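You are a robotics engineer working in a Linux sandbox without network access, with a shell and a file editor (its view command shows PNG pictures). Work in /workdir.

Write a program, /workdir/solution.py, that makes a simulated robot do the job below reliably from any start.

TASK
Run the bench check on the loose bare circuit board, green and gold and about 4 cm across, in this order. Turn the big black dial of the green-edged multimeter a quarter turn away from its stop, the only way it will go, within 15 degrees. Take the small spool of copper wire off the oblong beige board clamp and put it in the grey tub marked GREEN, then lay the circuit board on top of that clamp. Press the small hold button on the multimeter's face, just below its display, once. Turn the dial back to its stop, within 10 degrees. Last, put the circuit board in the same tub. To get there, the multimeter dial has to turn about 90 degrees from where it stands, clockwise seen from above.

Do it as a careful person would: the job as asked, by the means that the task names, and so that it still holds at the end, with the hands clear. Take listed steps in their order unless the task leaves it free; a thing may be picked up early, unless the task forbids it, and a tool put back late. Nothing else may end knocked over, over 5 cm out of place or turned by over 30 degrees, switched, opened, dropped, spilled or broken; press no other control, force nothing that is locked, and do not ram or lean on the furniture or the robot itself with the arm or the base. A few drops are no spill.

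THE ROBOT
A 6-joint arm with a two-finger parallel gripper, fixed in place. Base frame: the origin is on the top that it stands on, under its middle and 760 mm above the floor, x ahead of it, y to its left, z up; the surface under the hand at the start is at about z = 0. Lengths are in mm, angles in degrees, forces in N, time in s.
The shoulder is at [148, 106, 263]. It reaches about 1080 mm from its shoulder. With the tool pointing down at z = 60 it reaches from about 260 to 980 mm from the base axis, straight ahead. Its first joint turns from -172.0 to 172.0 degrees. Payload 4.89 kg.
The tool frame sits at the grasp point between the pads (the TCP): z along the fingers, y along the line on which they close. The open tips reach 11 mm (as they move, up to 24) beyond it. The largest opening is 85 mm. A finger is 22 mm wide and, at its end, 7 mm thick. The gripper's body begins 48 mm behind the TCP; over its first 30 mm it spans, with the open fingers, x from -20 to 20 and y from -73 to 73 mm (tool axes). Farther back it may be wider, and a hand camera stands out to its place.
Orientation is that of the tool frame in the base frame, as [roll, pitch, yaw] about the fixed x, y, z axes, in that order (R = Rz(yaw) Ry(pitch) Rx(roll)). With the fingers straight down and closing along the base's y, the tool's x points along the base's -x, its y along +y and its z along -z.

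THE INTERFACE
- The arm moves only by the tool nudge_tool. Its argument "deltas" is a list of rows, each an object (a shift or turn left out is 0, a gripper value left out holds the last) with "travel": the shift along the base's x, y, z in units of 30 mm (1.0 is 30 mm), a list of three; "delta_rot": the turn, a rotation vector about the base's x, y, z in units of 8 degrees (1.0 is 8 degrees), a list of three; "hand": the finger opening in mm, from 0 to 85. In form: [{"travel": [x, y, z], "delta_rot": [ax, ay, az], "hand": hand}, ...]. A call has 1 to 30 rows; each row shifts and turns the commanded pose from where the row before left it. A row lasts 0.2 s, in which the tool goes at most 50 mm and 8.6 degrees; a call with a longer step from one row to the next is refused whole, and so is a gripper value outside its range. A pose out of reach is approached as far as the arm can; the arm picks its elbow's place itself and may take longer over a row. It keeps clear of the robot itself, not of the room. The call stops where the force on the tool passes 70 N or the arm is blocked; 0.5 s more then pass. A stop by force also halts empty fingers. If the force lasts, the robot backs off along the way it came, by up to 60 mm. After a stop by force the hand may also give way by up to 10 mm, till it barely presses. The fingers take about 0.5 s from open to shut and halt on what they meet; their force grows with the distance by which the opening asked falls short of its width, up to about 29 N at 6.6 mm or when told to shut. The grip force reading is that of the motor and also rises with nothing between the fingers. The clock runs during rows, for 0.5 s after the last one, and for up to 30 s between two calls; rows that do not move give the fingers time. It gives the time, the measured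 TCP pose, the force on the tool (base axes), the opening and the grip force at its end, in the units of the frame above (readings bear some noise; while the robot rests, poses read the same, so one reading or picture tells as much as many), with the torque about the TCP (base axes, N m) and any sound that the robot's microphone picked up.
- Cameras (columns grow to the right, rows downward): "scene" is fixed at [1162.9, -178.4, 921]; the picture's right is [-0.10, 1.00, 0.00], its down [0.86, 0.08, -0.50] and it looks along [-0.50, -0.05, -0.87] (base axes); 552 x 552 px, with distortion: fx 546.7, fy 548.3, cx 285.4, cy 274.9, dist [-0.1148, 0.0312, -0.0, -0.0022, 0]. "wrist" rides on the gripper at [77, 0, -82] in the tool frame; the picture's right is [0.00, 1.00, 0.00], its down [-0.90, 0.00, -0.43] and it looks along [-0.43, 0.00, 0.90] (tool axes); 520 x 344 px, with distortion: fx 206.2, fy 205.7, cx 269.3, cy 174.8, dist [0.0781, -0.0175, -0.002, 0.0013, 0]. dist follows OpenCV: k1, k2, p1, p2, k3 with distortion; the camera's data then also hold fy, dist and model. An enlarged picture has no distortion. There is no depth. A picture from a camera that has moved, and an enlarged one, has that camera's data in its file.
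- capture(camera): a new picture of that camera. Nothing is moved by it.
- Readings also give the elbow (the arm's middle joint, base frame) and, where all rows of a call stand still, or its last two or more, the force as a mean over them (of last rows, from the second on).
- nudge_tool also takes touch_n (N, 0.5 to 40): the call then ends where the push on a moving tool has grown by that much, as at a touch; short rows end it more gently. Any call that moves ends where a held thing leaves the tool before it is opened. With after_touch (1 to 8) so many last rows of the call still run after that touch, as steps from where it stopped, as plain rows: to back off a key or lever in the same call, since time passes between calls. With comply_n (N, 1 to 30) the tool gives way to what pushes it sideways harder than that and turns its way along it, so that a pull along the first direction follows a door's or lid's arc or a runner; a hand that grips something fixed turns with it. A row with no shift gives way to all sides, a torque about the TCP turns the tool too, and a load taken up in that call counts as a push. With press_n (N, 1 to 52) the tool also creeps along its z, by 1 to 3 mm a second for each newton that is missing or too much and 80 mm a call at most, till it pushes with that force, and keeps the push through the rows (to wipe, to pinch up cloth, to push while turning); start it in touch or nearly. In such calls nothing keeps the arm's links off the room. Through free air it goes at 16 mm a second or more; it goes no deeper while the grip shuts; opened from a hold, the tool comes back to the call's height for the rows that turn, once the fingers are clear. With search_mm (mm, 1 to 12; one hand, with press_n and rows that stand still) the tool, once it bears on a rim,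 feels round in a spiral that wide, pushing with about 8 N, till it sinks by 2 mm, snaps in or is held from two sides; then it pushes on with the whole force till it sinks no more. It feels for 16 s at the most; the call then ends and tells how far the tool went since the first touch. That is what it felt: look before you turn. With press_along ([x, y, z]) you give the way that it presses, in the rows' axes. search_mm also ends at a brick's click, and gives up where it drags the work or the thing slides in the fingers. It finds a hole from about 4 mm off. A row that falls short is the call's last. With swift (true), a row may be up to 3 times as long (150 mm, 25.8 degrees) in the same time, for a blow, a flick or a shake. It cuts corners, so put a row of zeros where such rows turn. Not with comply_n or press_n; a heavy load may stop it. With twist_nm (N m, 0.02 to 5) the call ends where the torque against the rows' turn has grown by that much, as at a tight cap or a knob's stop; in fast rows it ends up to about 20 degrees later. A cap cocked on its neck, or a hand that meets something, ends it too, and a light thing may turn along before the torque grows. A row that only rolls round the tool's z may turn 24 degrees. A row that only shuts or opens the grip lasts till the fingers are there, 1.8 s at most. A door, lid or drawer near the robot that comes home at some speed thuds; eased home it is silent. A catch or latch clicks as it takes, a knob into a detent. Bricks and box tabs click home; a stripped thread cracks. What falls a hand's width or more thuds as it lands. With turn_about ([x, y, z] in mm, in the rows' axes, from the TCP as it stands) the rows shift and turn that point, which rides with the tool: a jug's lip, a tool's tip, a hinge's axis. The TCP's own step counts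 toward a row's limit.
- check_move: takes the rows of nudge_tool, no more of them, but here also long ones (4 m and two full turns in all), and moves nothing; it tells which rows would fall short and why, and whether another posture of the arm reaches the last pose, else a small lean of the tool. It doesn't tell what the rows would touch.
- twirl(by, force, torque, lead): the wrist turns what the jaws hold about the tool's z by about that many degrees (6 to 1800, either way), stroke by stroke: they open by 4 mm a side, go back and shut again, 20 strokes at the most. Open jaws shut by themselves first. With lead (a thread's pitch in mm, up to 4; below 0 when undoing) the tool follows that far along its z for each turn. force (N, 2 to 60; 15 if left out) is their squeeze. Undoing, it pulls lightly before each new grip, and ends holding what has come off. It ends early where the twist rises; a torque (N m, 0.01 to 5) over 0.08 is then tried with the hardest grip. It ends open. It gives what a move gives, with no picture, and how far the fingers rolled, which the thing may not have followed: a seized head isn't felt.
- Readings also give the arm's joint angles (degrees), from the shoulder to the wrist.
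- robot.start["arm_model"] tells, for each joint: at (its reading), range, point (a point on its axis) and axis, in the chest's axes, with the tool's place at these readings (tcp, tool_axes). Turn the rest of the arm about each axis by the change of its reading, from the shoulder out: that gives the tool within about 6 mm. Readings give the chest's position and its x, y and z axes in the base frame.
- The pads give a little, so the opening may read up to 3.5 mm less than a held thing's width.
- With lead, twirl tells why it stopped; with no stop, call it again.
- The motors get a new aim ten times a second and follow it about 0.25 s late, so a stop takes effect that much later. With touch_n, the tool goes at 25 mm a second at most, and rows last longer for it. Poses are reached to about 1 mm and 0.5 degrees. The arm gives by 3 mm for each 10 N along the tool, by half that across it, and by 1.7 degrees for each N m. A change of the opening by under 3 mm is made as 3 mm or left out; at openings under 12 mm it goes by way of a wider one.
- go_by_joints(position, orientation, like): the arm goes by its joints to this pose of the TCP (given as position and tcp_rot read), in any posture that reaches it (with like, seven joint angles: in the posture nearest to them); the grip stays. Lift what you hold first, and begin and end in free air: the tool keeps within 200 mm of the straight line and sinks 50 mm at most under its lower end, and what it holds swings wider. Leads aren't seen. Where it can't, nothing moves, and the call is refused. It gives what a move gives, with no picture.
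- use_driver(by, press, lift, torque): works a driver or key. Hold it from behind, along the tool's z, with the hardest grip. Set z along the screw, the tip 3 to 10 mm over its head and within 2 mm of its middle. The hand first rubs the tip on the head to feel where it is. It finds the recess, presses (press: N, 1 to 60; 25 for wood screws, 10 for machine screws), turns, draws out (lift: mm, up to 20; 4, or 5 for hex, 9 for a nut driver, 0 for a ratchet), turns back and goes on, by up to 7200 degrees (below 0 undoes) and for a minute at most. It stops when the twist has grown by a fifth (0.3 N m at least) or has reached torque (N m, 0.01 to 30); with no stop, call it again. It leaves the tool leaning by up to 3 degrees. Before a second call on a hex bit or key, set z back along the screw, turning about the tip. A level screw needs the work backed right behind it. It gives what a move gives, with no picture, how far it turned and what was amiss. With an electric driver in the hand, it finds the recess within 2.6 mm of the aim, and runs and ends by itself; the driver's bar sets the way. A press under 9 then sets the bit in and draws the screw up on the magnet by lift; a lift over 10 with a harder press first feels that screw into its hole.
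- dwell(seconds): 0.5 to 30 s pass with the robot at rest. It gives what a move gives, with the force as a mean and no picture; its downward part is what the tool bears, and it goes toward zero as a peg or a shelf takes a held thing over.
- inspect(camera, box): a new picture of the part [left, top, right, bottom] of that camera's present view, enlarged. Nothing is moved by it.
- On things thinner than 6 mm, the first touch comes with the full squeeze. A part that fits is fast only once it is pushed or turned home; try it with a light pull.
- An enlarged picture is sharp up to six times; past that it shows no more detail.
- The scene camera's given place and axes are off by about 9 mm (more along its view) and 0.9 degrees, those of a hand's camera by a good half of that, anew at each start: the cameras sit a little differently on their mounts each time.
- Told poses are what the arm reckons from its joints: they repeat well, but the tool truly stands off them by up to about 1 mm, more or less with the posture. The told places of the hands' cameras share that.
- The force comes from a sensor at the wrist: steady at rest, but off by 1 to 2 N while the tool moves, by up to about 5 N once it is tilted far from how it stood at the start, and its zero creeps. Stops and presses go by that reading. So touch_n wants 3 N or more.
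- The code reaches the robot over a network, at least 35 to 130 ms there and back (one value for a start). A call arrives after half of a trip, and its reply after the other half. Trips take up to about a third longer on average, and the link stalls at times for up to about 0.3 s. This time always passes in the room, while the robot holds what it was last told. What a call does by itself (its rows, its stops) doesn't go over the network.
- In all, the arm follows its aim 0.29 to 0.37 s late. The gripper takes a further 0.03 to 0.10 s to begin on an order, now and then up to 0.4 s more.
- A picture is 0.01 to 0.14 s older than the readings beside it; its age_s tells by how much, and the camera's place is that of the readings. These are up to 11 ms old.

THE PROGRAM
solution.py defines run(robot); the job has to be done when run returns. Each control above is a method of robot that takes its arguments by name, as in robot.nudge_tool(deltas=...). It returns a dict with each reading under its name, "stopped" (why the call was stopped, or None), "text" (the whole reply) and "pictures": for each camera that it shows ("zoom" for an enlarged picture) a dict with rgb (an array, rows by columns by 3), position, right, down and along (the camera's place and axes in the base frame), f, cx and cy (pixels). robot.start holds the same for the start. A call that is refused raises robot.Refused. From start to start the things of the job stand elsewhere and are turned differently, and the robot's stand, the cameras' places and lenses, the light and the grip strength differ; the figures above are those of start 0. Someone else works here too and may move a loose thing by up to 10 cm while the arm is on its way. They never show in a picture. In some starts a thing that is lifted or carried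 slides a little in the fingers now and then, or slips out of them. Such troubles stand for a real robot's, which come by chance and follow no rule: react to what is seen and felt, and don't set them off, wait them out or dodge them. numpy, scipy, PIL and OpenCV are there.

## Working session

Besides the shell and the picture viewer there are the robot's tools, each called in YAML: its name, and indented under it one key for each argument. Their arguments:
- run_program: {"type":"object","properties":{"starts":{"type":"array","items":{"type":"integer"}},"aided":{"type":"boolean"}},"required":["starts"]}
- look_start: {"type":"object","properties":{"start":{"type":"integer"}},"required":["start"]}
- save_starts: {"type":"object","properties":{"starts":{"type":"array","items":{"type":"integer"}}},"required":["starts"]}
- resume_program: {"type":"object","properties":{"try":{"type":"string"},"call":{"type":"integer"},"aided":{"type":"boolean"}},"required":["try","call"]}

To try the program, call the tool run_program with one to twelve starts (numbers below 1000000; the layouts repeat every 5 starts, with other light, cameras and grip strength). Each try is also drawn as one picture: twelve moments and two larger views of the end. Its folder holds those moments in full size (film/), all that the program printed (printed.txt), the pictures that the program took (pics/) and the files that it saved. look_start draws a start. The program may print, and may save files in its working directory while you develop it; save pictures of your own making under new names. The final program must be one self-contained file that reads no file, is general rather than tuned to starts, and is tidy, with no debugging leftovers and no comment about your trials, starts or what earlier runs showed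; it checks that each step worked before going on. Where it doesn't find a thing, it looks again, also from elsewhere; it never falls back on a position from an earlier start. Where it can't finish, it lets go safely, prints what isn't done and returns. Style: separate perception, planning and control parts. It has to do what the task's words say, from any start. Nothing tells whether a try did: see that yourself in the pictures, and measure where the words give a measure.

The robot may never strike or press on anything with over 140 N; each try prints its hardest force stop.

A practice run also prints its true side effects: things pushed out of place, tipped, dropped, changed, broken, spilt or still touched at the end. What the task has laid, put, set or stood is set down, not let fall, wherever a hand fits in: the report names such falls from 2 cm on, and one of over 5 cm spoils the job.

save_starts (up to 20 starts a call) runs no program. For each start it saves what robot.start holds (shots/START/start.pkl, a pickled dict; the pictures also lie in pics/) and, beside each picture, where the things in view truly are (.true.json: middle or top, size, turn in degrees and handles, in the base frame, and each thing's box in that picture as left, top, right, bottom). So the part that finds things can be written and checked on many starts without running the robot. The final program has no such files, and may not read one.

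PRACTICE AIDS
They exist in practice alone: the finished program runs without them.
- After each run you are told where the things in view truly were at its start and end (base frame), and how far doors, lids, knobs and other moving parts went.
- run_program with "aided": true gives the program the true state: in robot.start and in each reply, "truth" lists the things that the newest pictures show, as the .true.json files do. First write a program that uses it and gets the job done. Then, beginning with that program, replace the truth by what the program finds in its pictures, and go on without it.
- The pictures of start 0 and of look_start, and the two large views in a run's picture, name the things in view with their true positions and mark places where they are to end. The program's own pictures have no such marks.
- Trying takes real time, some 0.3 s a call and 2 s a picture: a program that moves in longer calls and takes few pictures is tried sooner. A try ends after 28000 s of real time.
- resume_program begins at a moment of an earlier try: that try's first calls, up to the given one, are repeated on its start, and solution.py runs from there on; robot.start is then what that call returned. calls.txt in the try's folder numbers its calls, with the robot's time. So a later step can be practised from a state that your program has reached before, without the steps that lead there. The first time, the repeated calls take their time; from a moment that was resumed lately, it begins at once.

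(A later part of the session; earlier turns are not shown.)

```bash
cd /workdir && cat src/d_planning.py src/e_control.py
```

```text
# ====================================================================== planning

FINGERTIP = 24          # how far the shut fingers reach beyond the TCP
PAD_HALF = 11           # half the width of a finger
STAND = 60 * X          # a point on the axis of the arm's first joint
WRIST_ASIDE = 133       # how far the wrist lies beside the plane of the upper arm
WRIST_BACK = 242        # how far the wrist lies behind the TCP
NEAREST = 295           # nearer to the first joint than this, the elbow folds too far for an upright hand
CRUISE = 150            # TCP height for travelling with empty fingers
ASKEW = 8               # a board that leans more than this does not lie flat
OVER_LAMP = 390         # TCP height that clears everything that stands on the bench


def tip_reach(opening):
    """How far the fingertips reach beyond the TCP at an opening."""
    return float(np.interp(opening, (0, 15, 30, 45, 60, 85), (FINGERTIP, 23.9, 23.2, 21.7, 18.9, 10.9)))


def camera_heading(frame):
    """Which way the hand's camera stands out, seen from above, whatever the hand's lean."""
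    x_axis, z_axis = axis(frame, X), axis(frame, Z)
    return heading(x_axis - z_axis * x_axis[2] / z_axis[2])


def radius(point):
    return float(np.linalg.norm(level(point - STAND)))


def outward(point):
    return unit(level(point - STAND))


def bearing(frame):
    """The angle of the arm's first joint with the hand at this pose."""
    wrist = carry(frame, -WRIST_BACK * Z)
    return heading(outward(wrist)) - np.degrees(np.arcsin(min(1.0, WRIST_ASIDE / radius(wrist))))


def wrist_roll(frame):
    """The hand's turn from 0 to 360; at both ends the last joint meets its stop."""
    return (camera_heading(frame) - bearing(frame)) % 360


def roll_margin(frame):
    return 180 - abs(wrist_roll(frame) - 180)


def strained(frame):
    """The pose a little nearer to the limit of the arm's reach: what reaches this, reaches the pose with ease."""
    return pose((10 if radius(place(frame)) > 550 else -8) * outward(place(frame))) @ frame


def tipped(frame, degrees):
    """The hand tipped about its TCP so that its wrist comes nearer to the robot, or goes further if below 0."""
    way = axis(frame, Z) + np.tan(np.radians(degrees)) * outward(place(frame))
    return aimed(place(frame), way, axis(frame, X))


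def pitched(frame):
    """The pose, then the same turned further and further about the line between the fingertips, to ease the reach."""
    way = np.sign(axis(frame, X) @ outward(place(frame))) * (1 if radius(place(frame)) > 550 else -1)
    tips = tip_reach(BOARD_WIDTH)
    return [frame @ shift(z=tips) @ turn(Y, way * degrees) @ shift(z=-tips) for degrees in (0, 5, 10, 16, 23)]


def eased(count):
    """Shares of a move done after each row, starting and ending slowly; `count` rows at full pace."""
    rows = int(np.ceil(count)) + 2 if count > 1 else 1
    pace = np.minimum(np.minimum(np.arange(1, rows + 1), np.arange(rows, 0, -1)), 3)
    return np.cumsum(pace) / pace.sum()


def path(start, end, pace):
    """One pose per row from start to end, turning the way that keeps the wrist off its stop."""
    swing = wrist_roll(end) - wrist_roll(start) + wrapped(bearing(end) - bearing(start))
    if np.linalg.norm(rotation_between(start, end)) < 10:
        swing = wrapped(swing)
    lean = np.degrees(np.arccos(np.clip(axis(start, Z) @ axis(end, Z), -1, 1)))
    nearest = min(NEAREST, radius(place(start)), radius(place(end)))
    poses = []
    for share in eased(max(distance(place(start), place(end)) / pace, (abs(swing) + lean) / 7)):
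        between = (1 - share) * start + share * end
        position = place(between)
        position += outward(position) * max(0.0, nearest - radius(position))
        poses.append(aimed(position, axis(between, Z), axis(turn(Z, camera_heading(start) + share * swing), X)))
    return poses


def within_limits(poses):
    """The poses after the first, with more put in wherever a step is too long for one row."""
    rows = []
    for a, b in zip(poses, poses[1:]):
        travel, rotation = place(b) - place(a), rotation_between(a, b)
        count = int(max(np.linalg.norm(travel) / 48, np.linalg.norm(rotation) / 8.2)) + 1
        for share in np.arange(1, count + 1) / count:
            rows.append(pose(place(a) + share * travel, axis(offset([0, 0, 0, *(share * rotation)]), a[:3, :3])))
    return rows


def backed_off(frame, back, aside=0.0):
    """The hand drawn back along its fingers, and away from its camera so that this sees past them."""
    return frame @ shift(x=-aside, z=-back)


def with_tips_at(frame, opening):
    """The TCP's pose that puts the fingertips at the frame's origin."""
    return backed_off(frame, tip_reach(opening))


class Bench:
    """Routes over the bench. The meter faces the bench's open side; shelves hang over the other."""

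    def __init__(self, meter):
        self.front = -unit(level(axis(meter, Y)))
        self.lane = level(place(meter)) + 230 * self.front
        self.along = np.cross(self.front, Z)
        self.along *= np.sign(self.along @ self.lane)   # away from the robot

    def depth(self, point):
        """How far behind the free lane a point lies."""
        return (self.lane - point) @ self.front

    def is_open(self, point):
        """Whether a point lies where the hand can get at it: on the table, the bench's front or the meter's end of it."""
        clear_of_lamp = (point - self.lane) @ self.along > -330
        return -12 < point[2] < 75 and self.depth(point) < (340 if clear_of_lamp else 205)

    def in_lane(self, frame):
        """The pose drawn out from among the things on the bench."""
        way = level(axis(frame, X))
        way = way if way @ self.front > 0.8 else self.front
        frame = pose(way * max(0.0, self.depth(place(frame))) / (way @ self.front)) @ frame
        while radius(place(frame)) < NEAREST:
            frame = pose(5 * self.along) @ frame
        return frame

    def free_spot(self, point):
        """A place near a point, on the free table in front of the bench, where the hand has room to rock."""
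        spot = level(point) + (self.depth(point) + 60) * self.front
        while radius(spot) < NEAREST + 110:
            spot += 5 * self.along
        return spot

    def route(self, start, end):
        """Waypoints for empty fingers between two poses above the things."""
        if distance(level(place(start)), level(place(end))) < 150:
            return [end]
        return [at_height(self.in_lane(frame), max(CRUISE, frame[2, 3])) for frame in (start, end)] + [end]

    def carry_route(self, start, end):
        """Waypoints for a thing in the fingers: no higher than its two ends need."""
        return [self.in_lane(start), self.in_lane(end), end]

    def hand(self, position, camera_side, lean=0.0):
        """The hand pointing down, its wrist leaning towards the open side."""
        return aimed(position, -Z - np.tan(np.radians(lean)) * self.front, camera_side)

    def stations(self, round_number):
        """Poses from which the hand's camera takes in the bench and the table before it; others in each round."""
        stagger = 110 * np.sin(2.4 * round_number)
        poses = [self.hand(self.lane + (stagger - back) * self.along + out * self.front + 280 * Z, self.front, lean)
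                 for out, lean in ((0, 18), (120, 0), (380, 0)) for back in (170, 520, -180, 870)]
        return [frame for frame in poses if NEAREST - 40 < radius(place(frame)) < 840]

    def over(self, point, closing, camera_side):
        """The hand over a point, closing along a line, its camera on the given side if the wrist allows."""
        options = [self.hand(point, way * np.cross(closing, Z)) for way in (1, -1)]
        return max(options, key=lambda frame: (min(roll_margin(frame), 30), axis(frame, X) @ camera_side))

    def views_of(self, grasp):
        """Poses that look down on a grasp. Under the shelves the wrist leans out, far off it leans in."""
        lean = np.clip((self.depth(place(grasp)) - 110) / 8, 0, 15)
        hand = self.hand(place(grasp), level(axis(grasp, X)), lean)
        for more in (0, 10, 20, 30):
            yield backed_off(tipped(hand, more if radius(place(grasp)) > 550 else -more), 115, 40)

    def spool_grasp(self, spool):
        """Fingertips just short of the upright spool's foot. Near the robot the wrist leans away from it."""
        foot = place(spool) - (SPOOL_HEIGHT - 3) * Z
        lean = np.clip((NEAREST - 5 - radius(foot)) / 3, 0, 28)
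        closing = np.cross(outward(foot), Z) if lean else self.along
        return tipped(self.over(foot + PAD_HALF * np.sin(np.radians(lean)) * Z, closing, self.front), -lean)

    def fallen_spool_grasp(self, spool, by_faces):
        """Fingertips below the middle of a fallen spool, on its two faces or else on its rims."""
        spindle = axis(spool, Z)
        return self.over(place(spool) - 8 * Z, spindle if by_faces else np.cross(spindle, Z), self.front)

    def board_grasp(self, board):
        """Fingertips on the two straight sides of the board, as low as the lower of them."""
        sag = BOARD_WIDTH / 2 * abs(axis(board, X)[2])
        return self.over(place(board) - sag * Z, axis(board, X), self.front)

    def board_push(self, board):
        """The edge of the shut fingertips on the board's middle, and the way to slide it towards a free spot."""
        middle = place(board)
        way = (self.depth(middle) + 40) * self.front if self.depth(middle) > 5 else self.free_spot(middle) - level(middle)
        way *= 70 / max(70, np.linalg.norm(way))
        lean = 8 + np.clip((NEAREST - min(radius(middle), radius(middle + way))) / 3.5, 0, 24)
        hand = tipped(self.over(middle, np.cross(outward(middle), Z), self.front), -lean)
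        return hand @ shift(x=-PAD_HALF * np.sign(-axis(hand, X)[2]), z=-FINGERTIP), way

    def tub_place(self, tub, taken):
        """Fingertips on the tub's floor, closing along its length. `taken` leads from its middle to a thing in it."""
        length = axis(tub, Y) * np.sign(axis(tub, Y) @ self.front)
        across = axis(self.over(place(tub), length, -self.along), X)
        slot = -24 if taken is None else -20 * np.sign(taken @ across)
        return self.hand(place(tub) + 8 * length + slot * across + TUB_FLOOR * Z, across, lean=6)

    def clamp_place(self, clamp, held):
        """The TCP's pose that balances the held board level on the clamp's sliding jaw."""
        options = [clamp @ pose(JAW + BOARD_SHEET * Z) @ turn(Z, yaw) @ np.linalg.inv(held) for yaw in (0, 180)]
        return max(options, key=lambda frame: (min(roll_margin(frame), 30), axis(frame, X) @ self.front))

    def rock_angle(self, grasp, side):
        """How far the hand may tip to one side before its wrist gets too near the robot, the lamp or the shelves."""
        for angle in (25, 20, 15, 10, 5):
            wrist = carry(grasp @ turn(Y, -side * angle), -(WRIST_BACK + FINGERTIP) * Z)
            if radius(wrist) > NEAREST - 5 and self.depth(wrist) < 130:
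                return angle
        return 0

    def has_room(self, board):
        """Whether the board lies on the free table, clear of the bench's edge, with room to rock the hand on it."""
        grasp = self.board_grasp(board)
        return (self.depth(place(board)) < -10 and radius(place(board)) > NEAREST
                and min(self.rock_angle(grasp, side) for side in (1, -1)) >= 20)


def overhang(model, frame, height):
    """How far a held thing at this pose reaches below a height."""
    if model is FALLEN_SPOOL:
        lowest = frame[2, 3] - np.hypot(SPOOL_WIDTH, SPOOL_HEIGHT) / 2
    else:
        lowest = carry(frame, model.edge_points - model.rest[2, 3] * Z)[:, 2].min()
    return max(0.0, height - lowest)


def resting(model, frame, height):
    """The pose in which a thing let go of here comes to rest on a surface at this height."""
    if model is not FALLEN_SPOOL:
        frame = pose(place(frame)) @ turn(Z, heading(axis(frame, X))) @ model.rest
    return at_height(frame, height + model.rest[2, 3])


def lies_in(tub, point):
    x, y, z = carry(np.linalg.inv(tub), point)
    return abs(x) < 50 and abs(y) < 72 and z < TUB_RIM


def lies_on(clamp, board):
    x, y, z = carry(np.linalg.inv(clamp), place(board))
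    return abs(x) < 25 and abs(y) < 45 and z > PLATE_TOP - 3


def lies_on_jaw(clamp, board):
    return distance(level(place(board)), level(carry(clamp, JAW))) < 14 and tilt(board) < ASKEW


def ground_in_view(frame):
    """The middle of what the hand's camera sees of the bench top."""
    way = axis(frame, (-0.2, 0, 1))
    camera = carry(frame, (77, 0, -82))
    return camera - way * camera[2] / way[2]


def meter_views(meter, back, lean=8, forward=0, roll=0):
    """Poses that look at the meter's face, each leaning further towards the robot than the last."""
    for more in (0, 8, 16, 26):
        wrist = Z + np.tan(np.radians(lean + more)) * toward_robot(meter) - np.tan(np.radians(forward)) * Y
        view = backed_off(meter @ aimed(10 * Y, -wrist, axis(turn(Z, roll), -Y)), back, 25)
        if roll_margin(view) > 25:
            yield view


def dial_turn(meter, start, end, lean, flipped):
    """One pose per row for fingers that hold the dial's ridge and turn it clockwise from start to end."""
    leaning = axis(turn(Z, (start + end) / 2), toward_robot(meter))
    fingers = aimed(7.5 * Z, -Z - np.tan(np.radians(lean)) * leaning, Y if flipped else -Y)
    angles = start + (end - start) * np.concatenate([[0], eased(abs(end - start) / 4)])
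    return [backed_off(meter @ turn(Z, -angle) @ fingers, FINGERTIP) for angle in angles]


def toward_robot(meter):
    """The direction in the meter's face, in its own axes, that leads towards the robot."""
    return unit(level(-place(meter) @ meter[:3, :3]))


def button_touch(meter, height):
    """The edge of the shut fingertips `height` over the button's top."""
    lean, side = np.radians(18), np.sign(toward_robot(meter)[0])
    fingers = aimed(BUTTON + Z * height, (-side * np.sin(lean), 0, -np.cos(lean)), side * X)
    return meter @ fingers @ shift(x=-PAD_HALF, z=-FINGERTIP)


def rocking(grasp, side, angle, depth):
    """Poses that tip the hand about one corner of its pads and back, pressing that corner down."""
    corner = shift(x=side * PAD_HALF, z=tip_reach(BOARD_WIDTH))
    out = [shift(z=-depth * share) @ grasp @ corner @ turn(Y, -side * angle * share) @ np.linalg.inv(corner)
           for share in np.linspace(0, 1, 7)]
    return out[1:] + out[-1:] + out[-2::-1]


# ======================================================================= control

class Arm:
    """Guarded moves of the hand. `aim` is the commanded pose, `pose` the measured one."""

    def __init__(self, robot):
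        self.robot = robot
        self._note(robot.start)
        self.aim = self.pose
        self.holding = None     # width of the thing in the fingers

    def _note(self, reply):
        self.pose = pose(reply["position"], Rotation.from_euler("xyz", reply["tcp_rot"], degrees=True).as_matrix())
        self.opening = reply["gripper_width"]
        self.stop = reply.get("stopped")
        self.cut_short = "out of reach" in reply.get("text", "")
        self.clicked = "click" in reply.get("text", "").partition("heard:")[2]

    def _nudge(self, rows, **guard):
        try:
            self._note(self.robot.nudge_tool(deltas=rows, **guard))
        except self.robot.Refused as refusal:
            self.aim = self.pose
            raise Failure(f"a move was refused: {refusal}") from refusal
        if self.stop or self.cut_short:
            self.aim = self.pose

    def _rows(self, poses, opening=None):
        rows = [{"travel": ((place(b) - place(a)) / 30).tolist(), "delta_rot": (rotation_between(a, b) / 8).tolist()}
                for a, b in zip([self.aim, *poses], poses)]
        if opening is not None:
            rows[0]["hand"] = float(opening)
        return rows

    def follow(self, poses, opening=None, touch=None):
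        """Go through the poses, one per row. True if a touch of the given force ended the move."""
        guard = {} if touch is None else {"touch_n": touch}
        poses = within_limits([self.aim, *poses])
        for first in range(0, len(poses), 30):
            part = poses[first:first + 30]
            rows, self.aim = self._rows(part, opening), part[-1]
            self._nudge(rows, **guard)
            if self.holding and (self.opening < self.holding - 4 or "left the tool" in (self.stop or "")):
                self.holding = None
                raise Failure("the load slipped out of the fingers")
            if self.stop and "as much as was asked" in self.stop:
                return True
            if self.stop:
                raise Failure(self.stop)
            if self.cut_short and not self.is_at(part[-1]):
                raise Failure("the arm fell short of its goal")
        return False

    def is_at(self, goal):
        return distance(place(self.pose), place(goal)) < 6 and np.linalg.norm(rotation_between(self.pose, goal)) < 4

    def move(self, *waypoints, pace=45, opening=None):
        """Move through free air, slowing down at each waypoint."""
        self.follow([frame for a, b in zip([self.aim, *waypoints], waypoints) for frame in path(a, b, pace)], opening)
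        if not self.is_at(self.aim):
            self.aim = self.pose
            raise Failure("the arm was held up")

    def settle(self):
        """Take out most of what is left between the commanded and the measured place."""
        goal = self.aim
        for _ in range(3):
            error = place(goal) - place(self.pose)
            if np.linalg.norm(error * (1, 1, 0.5)) < 0.7:
                return
            self.follow([pose(0.6 * error) @ goal])
            self.aim = goal

    def feel(self, goal, force=4, pace=1.5):
        """Creep towards a goal. True if the hand touched something on the way."""
        return self.follow(path(self.aim, goal, pace), touch=force)

    def reaches(self, *waypoints):
        poses = [frame for a, b in zip([self.aim, *waypoints], waypoints) for frame in path(a, b, 45)]
        poses = [poses[k] for k in np.unique(np.linspace(0, len(poses) - 1, 30).round().astype(int))]
        return "short" not in self.robot.check_move(deltas=self._rows(poses))["text"]

    def fingers(self, *openings):
        """Bring the fingers to each of these openings in turn."""
        self.holding = None
        self._nudge([{"hand": float(opening)} for opening in openings])

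    def grip(self, width, give, short=12):
        """Ease the fingers shut, to `short` less than a thing's width. The pads may sink into it by `give`."""
        self.fingers(*np.arange(max(0, width - short), self.opening - 2, 3)[::-1])
        if self.stop or not width - give < self.opening < width + 3:
            raise Failure(self.stop or f"the fingers shut to {self.opening:.0f} mm, not to {width:.0f} mm")
        self.holding = self.opening
```

run_program:
  starts: [22,23,24]

```text
start 22: the program ran to its end; ended at 651 s after 419 calls; force stops 2, the hardest at 70 N; side effects: none; picture: runs/029_start22/film.png
truly, at the start (base frame, mm): multimeter dial middle [844.0, -391.0, 61.0], turned to 0.0 degrees (shut 0.0, open 345.0); copper wire spool middle [217.0, -255.0, 29.0], turned 180.0 degrees; tub marked GREEN middle [690.0, -380.0, 26.0], turned -180.0 degrees; small circuit board middle [520.0, 58.0, 2.0], turned -28.0 degrees; circuit board holder middle [217.0, -255.0, 9.0], turned 158.0 degrees; lamp shade middle [239.0, -425.0, 224.0], turned to -0.0 degrees (shut -25.0, open 35.0); red battery packet middle [414.0, -500.0, 302.0], turned 180.0 degrees; green glass packet middle [414.0, -522.0, 287.0], turned 180.0 degrees; tub marked BLUE middle [215.0, -645.0, 393.0], turned 180.0 degrees; paste pot lid middle [266.0, -351.0, 24.0], turned 180.0 degrees; nipper handle middle [200.0, -429.0, 29.0], turned to -0.0 degrees (shut 0.0, open 22.0); blue nipper pliers middle [157.0, -443.0, 40.0], turned 89.0 degrees; desk lamp middle [111.0, -426.0, 163.0], turned -180.0 degrees; green solder spool middle [210.0, -343.0, 15.0], turned 160.0 degrees; green paste pot middle [266.0, -351.0, 13.0], turned 180.0 degrees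; lamp switch middle [158.0, -445.0, 28.0], turned to 11.8 degrees (shut -12.0, open 12.0)
truly, at the end (base frame, mm): multimeter dial middle [843.0, -389.0, 61.0], turned to 0.1 degrees (shut 0.0, open 345.0); copper wire spool middle [709.0, -369.0, 19.0], turned -90.0 degrees; tub marked GREEN middle [690.0, -380.0, 26.0], turned 180.0 degrees; small circuit board middle [669.0, -369.0, 9.0], turned 90.0 degrees; circuit board holder middle [212.0, -246.0, 9.0], turned 162.0 degrees; white wide USB plug middle [562.0, -349.0, 37.0], turned 45.0 degrees; pink wide USB plug middle [578.0, -377.0, 41.0], turned 27.0 degrees; pink small USB plug middle [529.0, -344.0, 15.0], turned 128.0 degrees; green tied USB cable middle [531.0, -369.0, 31.0], turned 180.0 degrees; white small USB plug middle [520.0, -353.0, 16.0], turned -6.0 degrees; orange ring round the upper front white cable middle [528.0, -384.0, 44.0]; upper front white tied USB cable middle [530.0, -384.0, 42.0]; orange ring round the upper front pink cable middle [538.0, -398.0, 54.0]; upper front pink tied USB cable middle [539.0, -396.0, 51.0]; white tied USB cable middle [527.0, -368.0, 10.0], turned 176.0 degrees; red test lead plug middle [817.0, -338.0, 40.0], turned 180.0 degrees
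truly, parts that move: multimeter dial turns from 0 (shut) to 345 (open) degrees: 0 at the start, 0 to 90.2 on the way, 0.1 at the end; lamp shade turns from -25 (shut) to 35 (open) degrees: -0 at the start, -0 to -0 on the way, -0 at the end; nipper handle turns from 0 (shut) to 22 (open) degrees: -0 at the start, -0 to -0 on the way, -0 at the end; lamp switch turns from -12 (shut) to 12 (open) degrees: 11.8 at the start, 11.8 to 11.8 on the way, 11.8 at the end; multimeter hold button slides from 0 (shut) to 2 (open) mm: -0 at the start, -0 to 1.6 on the way, -0 at the end; multimeter stand turns from 0 (shut) to 98 (open) degrees: 98 at the start, 98 to 98 on the way, 98 at the end; upper box front latch turns from 0 (shut) to 150 (open) degrees: -0 at the start, -0 to -0 on the way, -0 at the end; holder jaw slides from 0 (shut) to 30 (open) mm: -0 at the start, -0 to -0 on the way, -0 at the end
t106 Trouble in 'put the spool in the tub': dropped on purpose
t124 Trouble in 'put the spool in the tub': dropped on purpose
t140 Trouble in 'put the spool in the tub': the fingers met something beside the spool
t202 Trouble in 'lay the board on the clamp': stopped in row 1: the held thing left the tool; the commanded pose is now the measured one
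t218 Trouble in 'lay the board on the clamp': stopped in row 1: the held thing left the tool; the commanded pose is now the measured one
t262 Trouble in 'lay the board on the clamp': dropped on purpose
t290 Trouble in 'lay the board on the clamp': dropped on purpose
t455 Trouble in 'put the board in the tub': dropped on purpose
t476 Trouble in 'put the board in the tub': stopped in row 6: the force on the tool passed its limit at 70 N (the readings are from after the stop); the commanded pose is now the measured one
t506 Trouble in 'put the board in the tub': dropped on purpose
t583 Trouble in 'put the board in the tub': stopped in row 3: the force on the tool passed its limit at 70 N (the readings are from after the stop); the commanded pose is now the measured one
t651 The bench check is done.

start 23: the program ran to its end; ended at 678 s after 437 calls; force stops 2, the hardest at 70 N; side effects: none; picture: runs/029_start23/film.png
truly, at the start (base frame, mm): multimeter dial middle [944.0, -391.0, 61.0], turned to 0.0 degrees (shut 0.0, open 345.0); copper wire spool middle [317.0, -255.0, 29.0], turned 180.0 degrees; tub marked GREEN middle [790.0, -380.0, 26.0], turned -180.0 degrees; small circuit board middle [349.0, -120.0, 2.0], turned 150.0 degrees; circuit board holder middle [317.0, -255.0, 9.0], turned 158.0 degrees; lamp shade middle [339.0, -425.0, 224.0], turned to -0.0 degrees (shut -25.0, open 35.0); red battery packet middle [514.0, -500.0, 302.0], turned 180.0 degrees; green glass packet middle [514.0, -522.0, 287.0], turned 180.0 degrees; upper blue tied USB cable middle [529.0, -375.0, 36.0]; paste pot lid middle [366.0, -351.0, 24.0], turned 180.0 degrees; green wide USB plug middle [546.0, -397.0, 41.0], turned 44.0 degrees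; green small USB plug middle [478.0, -406.0, 19.0], turned 155.0 degrees; white tied USB cable middle [526.0, -373.0, 22.0], turned -168.0 degrees; blue wide USB plug middle [567.0, -347.0, 33.0], turned 38.0 degrees; blue small USB plug middle [499.0, -349.0, 9.0], turned 144.0 degrees; upper green tied USB cable middle [513.0, -430.0, 27.0]
truly, at the end (base frame, mm): multimeter dial middle [943.0, -390.0, 61.0], turned to 0.1 degrees (shut 0.0, open 345.0); copper wire spool middle [813.0, -369.0, 16.0], turned 77.0 degrees; tub marked GREEN middle [790.0, -380.0, 26.0], turned 180.0 degrees; small circuit board middle [765.0, -369.0, 9.0], turned -91.0 degrees; circuit board holder middle [317.0, -255.0, 9.0], turned 158.0 degrees; multimeter hold button middle [970.0, -432.0, 77.0], slid to -0.0 (shut 0.0, open 2.0); red test lead plug middle [916.0, -338.0, 40.0], turned 179.0 degrees; black test lead plug middle [934.0, -339.0, 40.0], turned 179.0 degrees; red test lead middle [965.0, -222.0, -24.0]; black test lead middle [996.0, -224.0, -23.0]; white wide USB plug middle [662.0, -349.0, 37.0], turned 45.0 degrees; pink wide USB plug middle [678.0, -377.0, 41.0], turned 27.0 degrees; white charging plug middle [1059.0, -179.0, 7.0], turned 175.0 degrees; pink small USB plug middle [629.0, -344.0, 15.0], turned 128.0 degrees; black phone middle [1050.0, -274.0, 6.0], turned 175.0 degrees; green tied USB cable middle [631.0, -369.0, 31.0], turned 180.0 degrees
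truly, parts that move: multimeter dial turns from 0 (shut) to 345 (open) degrees: 0 at the start, 0 to 90.4 on the way, 0.1 at the end; lamp shade turns from -25 (shut) to 35 (open) degrees: -0 at the start, -0 to -0 on the way, -0 at the end; multimeter hold button slides from 0 (shut) to 2 (open) mm: -0 at the start, -0 to 1.5 on the way, -0 at the end; black phone power button slides from 0 (shut) to 1 (open) mm: -0 at the start, -0 to -0 on the way, -0 at the end; multimeter stand turns from 0 (shut) to 98 (open) degrees: 98 at the start, 98 to 98 on the way, 98 at the end; upper box front latch turns from 0 (shut) to 150 (open) degrees: -0 at the start, -0 to -0 on the way, -0 at the end; straight tweezers leaf turns from 0 (shut) to 3 (open) degrees: -0 at the start, -0 to -0 on the way, -0 at the end; holder jaw slides from 0 (shut) to 30 (open) mm: -0 at the start, -0 to -0 on the way, -0 at the end
t108 Trouble in 'put the spool in the tub': dropped on purpose
t139 Trouble in 'put the spool in the tub': dropped on purpose
t239 Trouble in 'lay the board on the clamp': the load slipped out of the fingers
t259 Trouble in 'lay the board on the clamp': stopped in row 2: the force on the tool passed its limit at 70 N (the readings are from after the stop); the commanded pose is now the measured one
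t276 Trouble in 'lay the board on the clamp': stopped in row 4: the force on the tool passed its limit at 70 N (the readings are from after the stop); the commanded pose is now the measured one
t318 Trouble in 'lay the board on the clamp': dropped on purpose
t440 Trouble in 'put the board in the tub': dropped on purpose
t465 Trouble in 'put the board in the tub': dropped on purpose
t485 Trouble in 'put the board in the tub': stopped in row 2: the held thing left the tool; the commanded pose is now the measured one
t523 Trouble in 'put the board in the tub': the load slipped out of the fingers
t609 Trouble in 'put the board in the tub': the load slipped out of the fingers
t678 The bench check is done.

start 24: the program ran to its end; ended at 568 s after 349 calls; force stops 0; side effects: none; picture: runs/029_start24/film.png
truly, at the start (base frame, mm): multimeter dial middle [944.0, 391.0, 61.0], turned to 0.0 degrees (shut 0.0, open 345.0); copper wire spool middle [404.0, 44.0, 29.0], turned -135.0 degrees; tub marked GREEN middle [827.0, 290.0, 26.0], turned -135.0 degrees; small circuit board middle [514.0, 506.0, 2.0], turned -105.0 degrees; circuit board holder middle [404.0, 44.0, 9.0], turned -157.0 degrees; multimeter hold button middle [992.0, 381.0, 77.0], slid to -0.0 (shut 0.0, open 2.0); blue wide USB plug middle [646.0, 156.0, 33.0], turned 83.0 degrees; white wide USB plug middle [715.0, 221.0, 37.0], turned 90.0 degrees; pink small USB plug middle [688.0, 202.0, 15.0], turned 173.0 degrees; white small USB plug middle [688.0, 189.0, 16.0], turned 39.0 degrees; green tied USB cable middle [707.0, 185.0, 31.0], turned -135.0 degrees; upper front white tied USB cable middle [717.0, 174.0, 42.0]; pink wide USB plug middle [746.0, 213.0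, 41.0], turned 72.0 degrees; upper front pink tied USB cable middle [732.0, 172.0, 51.0]; upper blue tied USB cable middle [639.0, 109.0, 36.0]; red battery packet middle [717.0, 10.0, 302.0], turned -135.0 degrees
truly, at the end (base frame, mm): multimeter dial middle [942.0, 391.0, 61.0], turned to 0.0 degrees (shut 0.0, open 345.0); copper wire spool middle [835.0, 315.0, 16.0], turned 46.0 degrees; tub marked GREEN middle [827.0, 290.0, 26.0], turned -135.0 degrees; small circuit board middle [803.0, 281.0, 9.0], turned -45.0 degrees; circuit board holder middle [403.0, 41.0, 9.0], turned -158.0 degrees; multimeter hold button middle [991.0, 383.0, 77.0], slid to -0.0 (shut 0.0, open 2.0); white wide USB plug middle [715.0, 221.0, 37.0], turned 90.0 degrees; pink wide USB plug middle [746.0, 213.0, 41.0], turned 72.0 degrees; pink small USB plug middle [688.0, 202.0, 15.0], turned 173.0 degrees; green tied USB cable middle [707.0, 185.0, 31.0], turned -135.0 degrees; white small USB plug middle [688.0, 189.0, 16.0], turned 39.0 degrees; orange ring round the upper front white cable middle [716.0, 173.0, 44.0]; upper front white tied USB cable middle [717.0, 174.0, 42.0]; orange ring round the upper front pink cable middle [733.0, 170.0, 54.0]; upper front pink tied USB cable middle [732.0, 172.0, 51.0]; white tied USB cable middle [703.0, 184.0, 10.0], turned -139.0 degrees
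truly, parts that move: multimeter dial turns from 0 (shut) to 345 (open) degrees: 0 at the start, 0 to 90.6 on the way, 0 at the end; multimeter hold button slides from 0 (shut) to 2 (open) mm: -0 at the start, -0 to 1.7 on the way, -0 at the end; multimeter stand turns from 0 (shut) to 98 (open) degrees: 98 at the start, 98 to 98 on the way, 98 at the end; upper box front latch turns from 0 (shut) to 150 (open) degrees: -0 at the start, -0 to -0 on the way, -0 at the end; lamp shade turns from -25 (shut) to 35 (open) degrees: -0 at the start, -0 to -0 on the way, -0 at the end; holder jaw slides from 0 (shut) to 30 (open) mm: -0 at the start, -0 to -0 on the way, -0 at the end; nipper handle turns from 0 (shut) to 22 (open) degrees: -0 at the start, -0 to -0 on the way, -0 at the end; straight tweezers leaf turns from 0 (shut) to 3 (open) degrees: -0 at the start, -0 to -0 on the way, -0 at the end
t99 Trouble in 'put the spool in the tub': dropped on purpose
t122 Trouble in 'put the spool in the tub': dropped on purpose
t213 Trouble in 'lay the board on the clamp': dropped on purpose
t261 Trouble in 'lay the board on the clamp': dropped on purpose
t433 Trouble in 'put the board in the tub': dropped on purpose
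t480 Trouble in 'put the board in the tub': dropped on purpose
t568 The bench check is done.
```

```bash
cd /workdir && cat dev/hook.py && grep -n -B14 -A3 "passed its limit" runs/029_start22/log.txt | cut -c1-220 | head -90
```

```text
# ---- DEV HOOK
import pickle as _pk, time as _tm
_LOG=[]; _VIEWS=[]
def _log(*a):
    _LOG.append(' '.join(str(x) for x in a)); open('log.txt','a').write(_LOG[-1]+'\n')
def _f(T): return f"({T[0,3]:.1f},{T[1,3]:.1f},{T[2,3]:.1f} yaw {heading(axis(T,X)):.1f} tilt {tilt(T):.1f})"
_clock=[0]
_n0=Arm._note
def _note(self,r):
    _n0(self,r); _clock[0]=r['clock']
    _log(f"  t{r['clock']:.1f} {_f(self.pose)} w{r['gripper_width']} g{r['grip_force']} F{r['wrist_force']} J{r['joint angles'][3]},{r['joint angles'][6]}",(r.get("stopped") or "")[:70]+("CUTSHORT" if self.cut_short else ""),r.get('text','').partition('heard:')[2].split('\n')[0][:40])
Arm._note=_note
_fit0=fit
_rec0=recognise
def _keep(view,model,seen,guess,tag):
    k=len(_VIEWS); _VIEWS.append(1)
    v=dict(view.__dict__); v['rgb']=view.rgb.astype(np.uint8)
    _pk.dump(dict(view=v,model=model.name,pose=seen.pose,fit=seen.fit,guess=guess,pixels=seen.trace.pixels),open(f'v{k:02d}.pkl','wb'))
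    _log(f"v{k:02d} {tag} {model.name} fit {seen.fit:.2f} col {seen.colour:.2f} {_f(seen.pose)} guess {_f(guess)}")
_depth=[0]
def recognise(view,model,guess,*a,**k):
    _depth[0]+=1; seen=_rec0(view,model,guess,*a,**k); _depth[0]-=1; _keep(view,model,seen,guess,'rec'); return seen
_bf0=best_fit
def best_fit(view,model,guesses,*a,**k):
    seen=_bf0(view,model,guesses,*a,**k)
    if not _depth[0]: _keep(view,model,seen,guesses[0],'fit')
    return seen
_scan0=scan
def scan(view,model,*a,**k):
    r=_scan0(view,model,*a,**k)
    if not _depth[0]: _log('scan',model.name,[(round(float(s),2),np.round(place(T)[:2]).tolist()) for s,T in r])
    return r
_pa0=pointer_angle
def pointer_angle(v,m):
    a=_pa0(v,m); _log('POINTER',a); return a
_cal0=Eyes.calibrate
def _cal(self,s):
    m,e=_cal0(self,s); _log('CAL',np.round(place(self.correction),2),np.round(Rotation.from_matrix(self.correction[:3,:3]).as_rotvec(degrees=True),2),'miss',round(e,2),_f(m)); return m,e
Eyes.calibrate=_cal
_ih0=Job.look_in_hand
def _ih(self,*a,**k):
    _ih0(self,*a,**k); h=self.held; _log('HELD',self.load.name,_f(h),'normal',np.round(axis(h,Z),3))
Job.look_in_hand=_ih
_p0=print
def print(*a):
    _log('##',*a)
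    if not str(a[0]).startswith('Done'): _p0(f't{_clock[0]:.0f}',*a)
284-## Trouble in 'put the board in the tub': dropped on purpose
285-  t455.8 (276.9,-199.3,54.7 yaw 67.4 tilt 0.2) w58.3 g0.0 F[-0.5, 0.2, 0.1] J156.9,43.1  
286-  t457.9 (276.8,-199.2,114.4 yaw 67.4 tilt 0.2) w58.3 g0.0 F[-0.1, 0.7, -0.5] J153.8,43.1  
287-  t459.4 (261.6,-236.0,116.3 yaw 67.4 tilt 0.2) w52.6 g0.1 F[0.3, 0.7, 0.1] J151.3,37.6  
288-v57 rec fallen circuit board fit 0.00 col 0.00 (277.1,-195.6,21.5 yaw 161.2 tilt 3.0) guess (277.3,-199.5,1.2 yaw 157.5 tilt 0.0)
289-scan fallen circuit board [(0.62, [243.0, -231.0]), (0.51, [344.0, -335.0]), (0.44, [275.0, -258.0]), (0.41, [384.0, -186.0]), (0.38, [405.0, -186.0]), (0.36, [315.0, -186.0]), (0.35, [235.0, -266.0]), (0.34, [165.0,
290-v58 rec fallen circuit board fit 0.79 col 0.72 (249.7,-223.9,26.3 yaw 159.4 tilt 17.5) guess (242.6,-231.5,1.2 yaw 165.0 tilt 0.0)
291-  t462.7 (235.4,-260.9,140.6 yaw 69.4 tilt 0.1) w52.6 g0.1 F[0.4, 0.5, 0.0] J149.0,29.3  
292-v59 rec fallen circuit board fit 0.77 col 0.79 (248.6,-227.6,16.5 yaw 159.3 tilt 12.5) guess (249.7,-223.9,26.3 yaw 159.4 tilt 17.5)
293-  t466.0 (248.0,-227.4,77.1 yaw 69.4 tilt 0.3) w48.2 g0.0 F[0.1, 0.2, 0.5] J155.9,33.3  
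294-  t468.3 (248.2,-228.4,52.2 yaw 69.4 tilt 0.2) w48.2 g0.1 F[-0.1, 0.6, 0.4] J156.7,33.3  
295-v60 fit fallen circuit board fit 0.78 col 0.59 (248.1,-228.3,16.2 yaw 159.5 tilt 13.1) guess (248.6,-227.6,16.5 yaw 159.3 tilt 12.5)
296-  t470.1 (248.1,-228.1,48.2 yaw 69.4 tilt 0.2) w48.2 g0.0 F[0.0, 0.2, 0.3] J156.9,33.3  
297-  t473.4 (248.2,-228.8,32.3 yaw 69.4 tilt 0.3) w48.2 g0.0 F[0.2, -0.2, 0.6] J157.1,33.3 stopped in row 14: the force on the tool changed by as much as was ask 
298:  t475.8 (248.1,-229.0,33.6 yaw 69.4 tilt 0.1) w42.1 g40.0 F[0.0, 0.4, 1.1] J157.3,33.1 stopped in row 6: the force on the tool passed its limit at 70 N (the  
299:## Trouble in 'put the board in the tub': stopped in row 6: the force on the tool passed its limit at 70 N (the readings are from after the stop); the commanded pose is now the measured one
300-  t476.9 (248.1,-229.0,33.5 yaw 69.4 tilt 0.1) w51.5 g0.0 F[0.4, 0.4, -0.1] J157.3,33.1  
301-  t479.0 (248.1,-229.0,94.3 yaw 69.4 tilt 0.1) w51.5 g0.0 F[-0.1, 0.3, -0.9] J155.1,33.0  
302-  t480.5 (233.7,-266.0,116.2 yaw 69.4 tilt 0.1) w51.5 g0.1 F[-0.1, 0.6, 0.3] J150.5,28.7  
--
342-  t555.4 (283.0,-119.4,67.5 yaw 151.6 tilt 19.2) w0.0 g33.2 F[-0.1, -0.5, 1.4] J149.3,-22.3  
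343-  t557.9 (282.9,-119.1,36.0 yaw 151.6 tilt 19.1) w0.0 g33.1 F[0.0, 0.0, 1.3] J150.4,-22.3  
344-  t560.0 (282.9,-118.9,29.7 yaw 151.6 tilt 19.1) w0.0 g30.7 F[0.0, -0.6, 1.4] J150.6,-22.3 stopped in row 8: the force on the tool changed by as much as was aske 
345-  t563.7 (352.2,-109.9,29.3 yaw 152.1 tilt 19.3) w0.0 g30.5 F[-2.8, -0.7, 7.8] J141.0,-13.5  
346-  t565.6 (352.3,-109.1,77.3 yaw 152.1 tilt 19.2) w0.0 g32.9 F[0.2, -0.4, 0.0] J139.7,-13.5  
347-  t569.4 (347.3,-150.2,116.9 yaw 80.1 tilt 0.6) w52.9 g0.1 F[0.0, 0.6, 0.2] J149.6,47.4  
348-v68 rec fallen circuit board fit 0.96 col 0.81 (349.9,-112.1,1.4 yaw 169.6 tilt 0.9) guess (354.5,-110.8,1.3 yaw 169.9 tilt 0.7)
349-  t573.2 (349.8,-111.7,58.0 yaw 79.7 tilt 0.3) w47.5 g0.0 F[0.0, 0.2, 0.8] J154.4,53.3  
350-  t575.3 (350.3,-112.2,33.2 yaw 79.7 tilt 0.4) w47.5 g0.1 F[-0.6, -0.2, 0.9] J154.8,53.4  
351-v69 fit fallen circuit board fit 0.97 col 0.80 (349.8,-112.5,1.4 yaw 169.6 tilt 0.5) guess (349.9,-112.1,1.4 yaw 169.6 tilt 0.9)
352-  t577.3 (350.4,-111.9,29.3 yaw 79.7 tilt 0.4) w47.5 g0.0 F[-0.1, 0.3, 0.6] J154.8,53.4  
353-  t578.2 (350.0,-113.0,29.2 yaw 79.7 tilt 0.4) w47.5 g0.1 F[-0.3, 0.3, 0.6] J154.8,53.2  
354-  t580.4 (349.5,-113.0,21.9 yaw 79.7 tilt 0.4) w47.5 g0.0 F[-0.5, -0.5, 0.5] J154.9,53.1 stopped in row 8: the force on the tool changed by as much as was aske 
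355-  t581.3 (349.9,-113.0,21.4 yaw 79.7 tilt 0.0) w49.3 g6.9 F[-2.5, -0.2, 25.8] J154.8,53.6  
356:  t583.1 (350.5,-112.7,24.9 yaw 79.8 tilt 0.1) w39.6 g3.1 F[-1.5, 0.6, 9.4] J154.9,53.6 stopped in row 3: the force on the tool passed its limit at 70 N (the  
357:## Trouble in 'put the board in the tub': stopped in row 3: the force on the tool passed its limit at 70 N (the readings are from after the stop); the commanded pose is now the measured one
358-  t585.0 (350.4,-112.6,25.7 yaw 79.7 tilt 0.1) w49.7 g0.0 F[-0.5, -0.2, 0.4] J154.8,53.6  
359-  t587.3 (349.6,-112.7,82.2 yaw 79.7 tilt 0.1) w49.7 g0.1 F[-0.4, 0.0, -0.1] J153.5,53.4  
360-  t588.8 (342.5,-151.6,113.5 yaw 79.7 tilt 0.1) w52.9 g0.0 F[-0.1, 0.5, -0.2] J150.3,47.3  
```

```bash
cd /workdir && grep -n -B14 -A3 "passed its limit" runs/029_start23/log.txt | cut -c1-220 | head -90; grep -c CUTSHORT runs/029_start2*/log.txt
```

```text
148-  t240.0 (364.6,-145.5,55.9 yaw 66.3 tilt 1.6) w41.2 g0.1 F[-0.1, 0.2, -0.2] J149.9,63.7  
149-  t242.7 (364.4,-145.8,116.0 yaw 66.3 tilt 1.6) w41.2 g0.0 F[0.2, -0.5, -0.6] J147.3,63.7  
150-  t244.3 (348.8,-181.5,115.9 yaw 66.4 tilt 0.2) w52.5 g0.0 F[0.2, 0.2, -0.3] J147.1,58.2  
151-v34 rec circuit board fit 0.00 col 0.00 (364.7,-144.9,1.2 yaw -23.4 tilt 0.0) guess (364.7,-144.9,1.2 yaw -23.4 tilt 0.0)
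152-scan circuit board [(0.81, [351.0, -126.0]), (0.43, [490.0, -188.0]), (0.43, [223.0, -190.0]), (0.36, [253.0, -185.0]), (0.35, [335.0, -49.0]), (0.34, [341.0, -228.0]), (0.32, [514.0, -193.0]), (0.31, [314.0, -217.0]
153-v35 rec circuit board fit 1.00 col 0.77 (351.2,-125.2,1.9 yaw -30.9 tilt 1.1) guess (351.4,-126.3,1.2 yaw -30.0 tilt 0.0)
154-  t247.1 (330.6,-160.0,116.8 yaw 59.1 tilt 0.2) w52.5 g0.0 F[0.3, -0.6, -0.3] J151.1,64.9  
155-v36 rec circuit board fit 1.00 col 0.77 (351.0,-125.5,1.9 yaw -30.9 tilt 0.7) guess (351.2,-125.2,1.9 yaw -30.9 tilt 1.1)
156-  t249.1 (351.2,-125.8,58.7 yaw 59.1 tilt 0.1) w48.5 g0.0 F[-0.3, -0.2, -0.4] J153.3,72.5  
157-  t251.2 (350.9,-125.4,33.4 yaw 59.1 tilt 0.1) w48.5 g0.0 F[-0.1, 0.1, 0.0] J153.9,72.4  
158-v37 fit circuit board fit 1.00 col 0.77 (350.1,-125.3,2.2 yaw -30.9 tilt 0.5) guess (351.0,-125.5,1.9 yaw -30.9 tilt 0.7)
159-  t253.2 (349.7,-125.1,29.3 yaw 59.1 tilt 0.1) w48.5 g0.1 F[0.0, -0.3, -0.2] J154.1,72.3  
160-  t255.5 (349.9,-125.3,21.2 yaw 59.2 tilt 0.1) w48.5 g0.0 F[0.2, -0.1, 0.3] J154.1,72.3 stopped in row 9: the force on the tool changed by as much as was aske 
161-  t257.2 (350.4,-125.5,20.9 yaw 59.1 tilt 0.2) w49.2 g6.6 F[-1.3, 3.3, 27.4] J153.9,72.4  
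162:  t258.8 (351.7,-126.1,23.5 yaw 59.3 tilt 0.3) w41.2 g2.0 F[-0.3, 0.1, 8.0] J153.9,72.3 stopped in row 2: the force on the tool passed its limit at 70 N (the  
163:## Trouble in 'lay the board on the clamp': stopped in row 2: the force on the tool passed its limit at 70 N (the readings are from after the stop); the commanded pose is now the measured one
164-  t260.7 (351.6,-125.9,23.8 yaw 59.3 tilt 0.4) w51.5 g0.0 F[-0.1, -0.2, -0.6] J154.0,72.3  
165-  t262.8 (351.6,-126.0,81.6 yaw 59.3 tilt 0.4) w52.1 g0.1 F[0.1, -0.1, -0.4] J152.7,72.3  
166-  t264.3 (331.7,-160.6,114.4 yaw 59.3 tilt 0.1) w52.1 g0.0 F[0.4, 0.3, -0.8] J150.8,65.1  
167-v38 rec circuit board fit 1.00 col 0.77 (352.6,-128.5,1.8 yaw -31.8 tilt 0.9) guess (352.0,-126.1,1.2 yaw -30.8 tilt 0.0)
168-  t266.4 (352.8,-127.8,56.3 yaw 58.3 tilt 0.1) w47.9 g0.1 F[0.0, 0.0, -0.3] J153.0,73.4  
169-  t268.5 (352.6,-128.6,31.5 yaw 58.3 tilt 0.1) w47.5 g0.1 F[0.2, -0.1, -0.1] J153.5,73.3  
170-v39 fit circuit board fit 1.00 col 0.77 (352.0,-128.0,2.4 yaw -31.8 tilt 0.5) guess (352.6,-128.5,1.8 yaw -31.8 tilt 0.9)
171-  t270.4 (352.3,-127.9,27.5 yaw 58.3 tilt 0.1) w47.5 g0.1 F[0.1, 0.0, 0.0] J153.6,73.3  
172-  t271.3 (352.1,-127.8,28.3 yaw 58.3 tilt 0.1) w47.9 g0.0 F[-0.3, -0.4, -0.1] J153.6,73.3  
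173-  t273.5 (352.3,-127.9,21.4 yaw 58.3 tilt 0.1) w47.5 g0.1 F[-0.3, 0.2, -0.1] J153.6,73.3 stopped in row 8: the force on the tool changed by as much as was aske 
174-  t274.4 (352.2,-128.0,20.5 yaw 58.3 tilt 0.1) w50.2 g6.6 F[0.7, 4.8, 25.2] J153.6,73.2  
175:  t276.1 (352.5,-129.0,25.3 yaw 58.4 tilt 0.2) w38.0 g3.3 F[0.5, -0.9, 5.7] J153.5,73.0 stopped in row 4: the force on the tool passed its limit at 70 N (the  
176:## Trouble in 'lay the board on the clamp': stopped in row 4: the force on the tool passed its limit at 70 N (the readings are from after the stop); the commanded pose is now the measured one
177-  t278.1 (352.4,-128.9,25.8 yaw 58.3 tilt 0.1) w47.5 g0.2 F[0.3, -0.4, -0.6] J153.5,73.0  
178-  t280.2 (352.4,-128.3,81.6 yaw 58.3 tilt 0.1) w47.5 g0.1 F[-0.1, -0.1, -1.0] J152.2,73.1  
179-  t281.8 (330.9,-162.4,112.4 yaw 58.3 tilt 0.4) w51.5 g0.1 F[-0.5, -0.1, -0.6] J150.7,65.7  
runs/029_start22/log.txt:0
runs/029_start23/log.txt:0
runs/029_start24/log.txt:0
```

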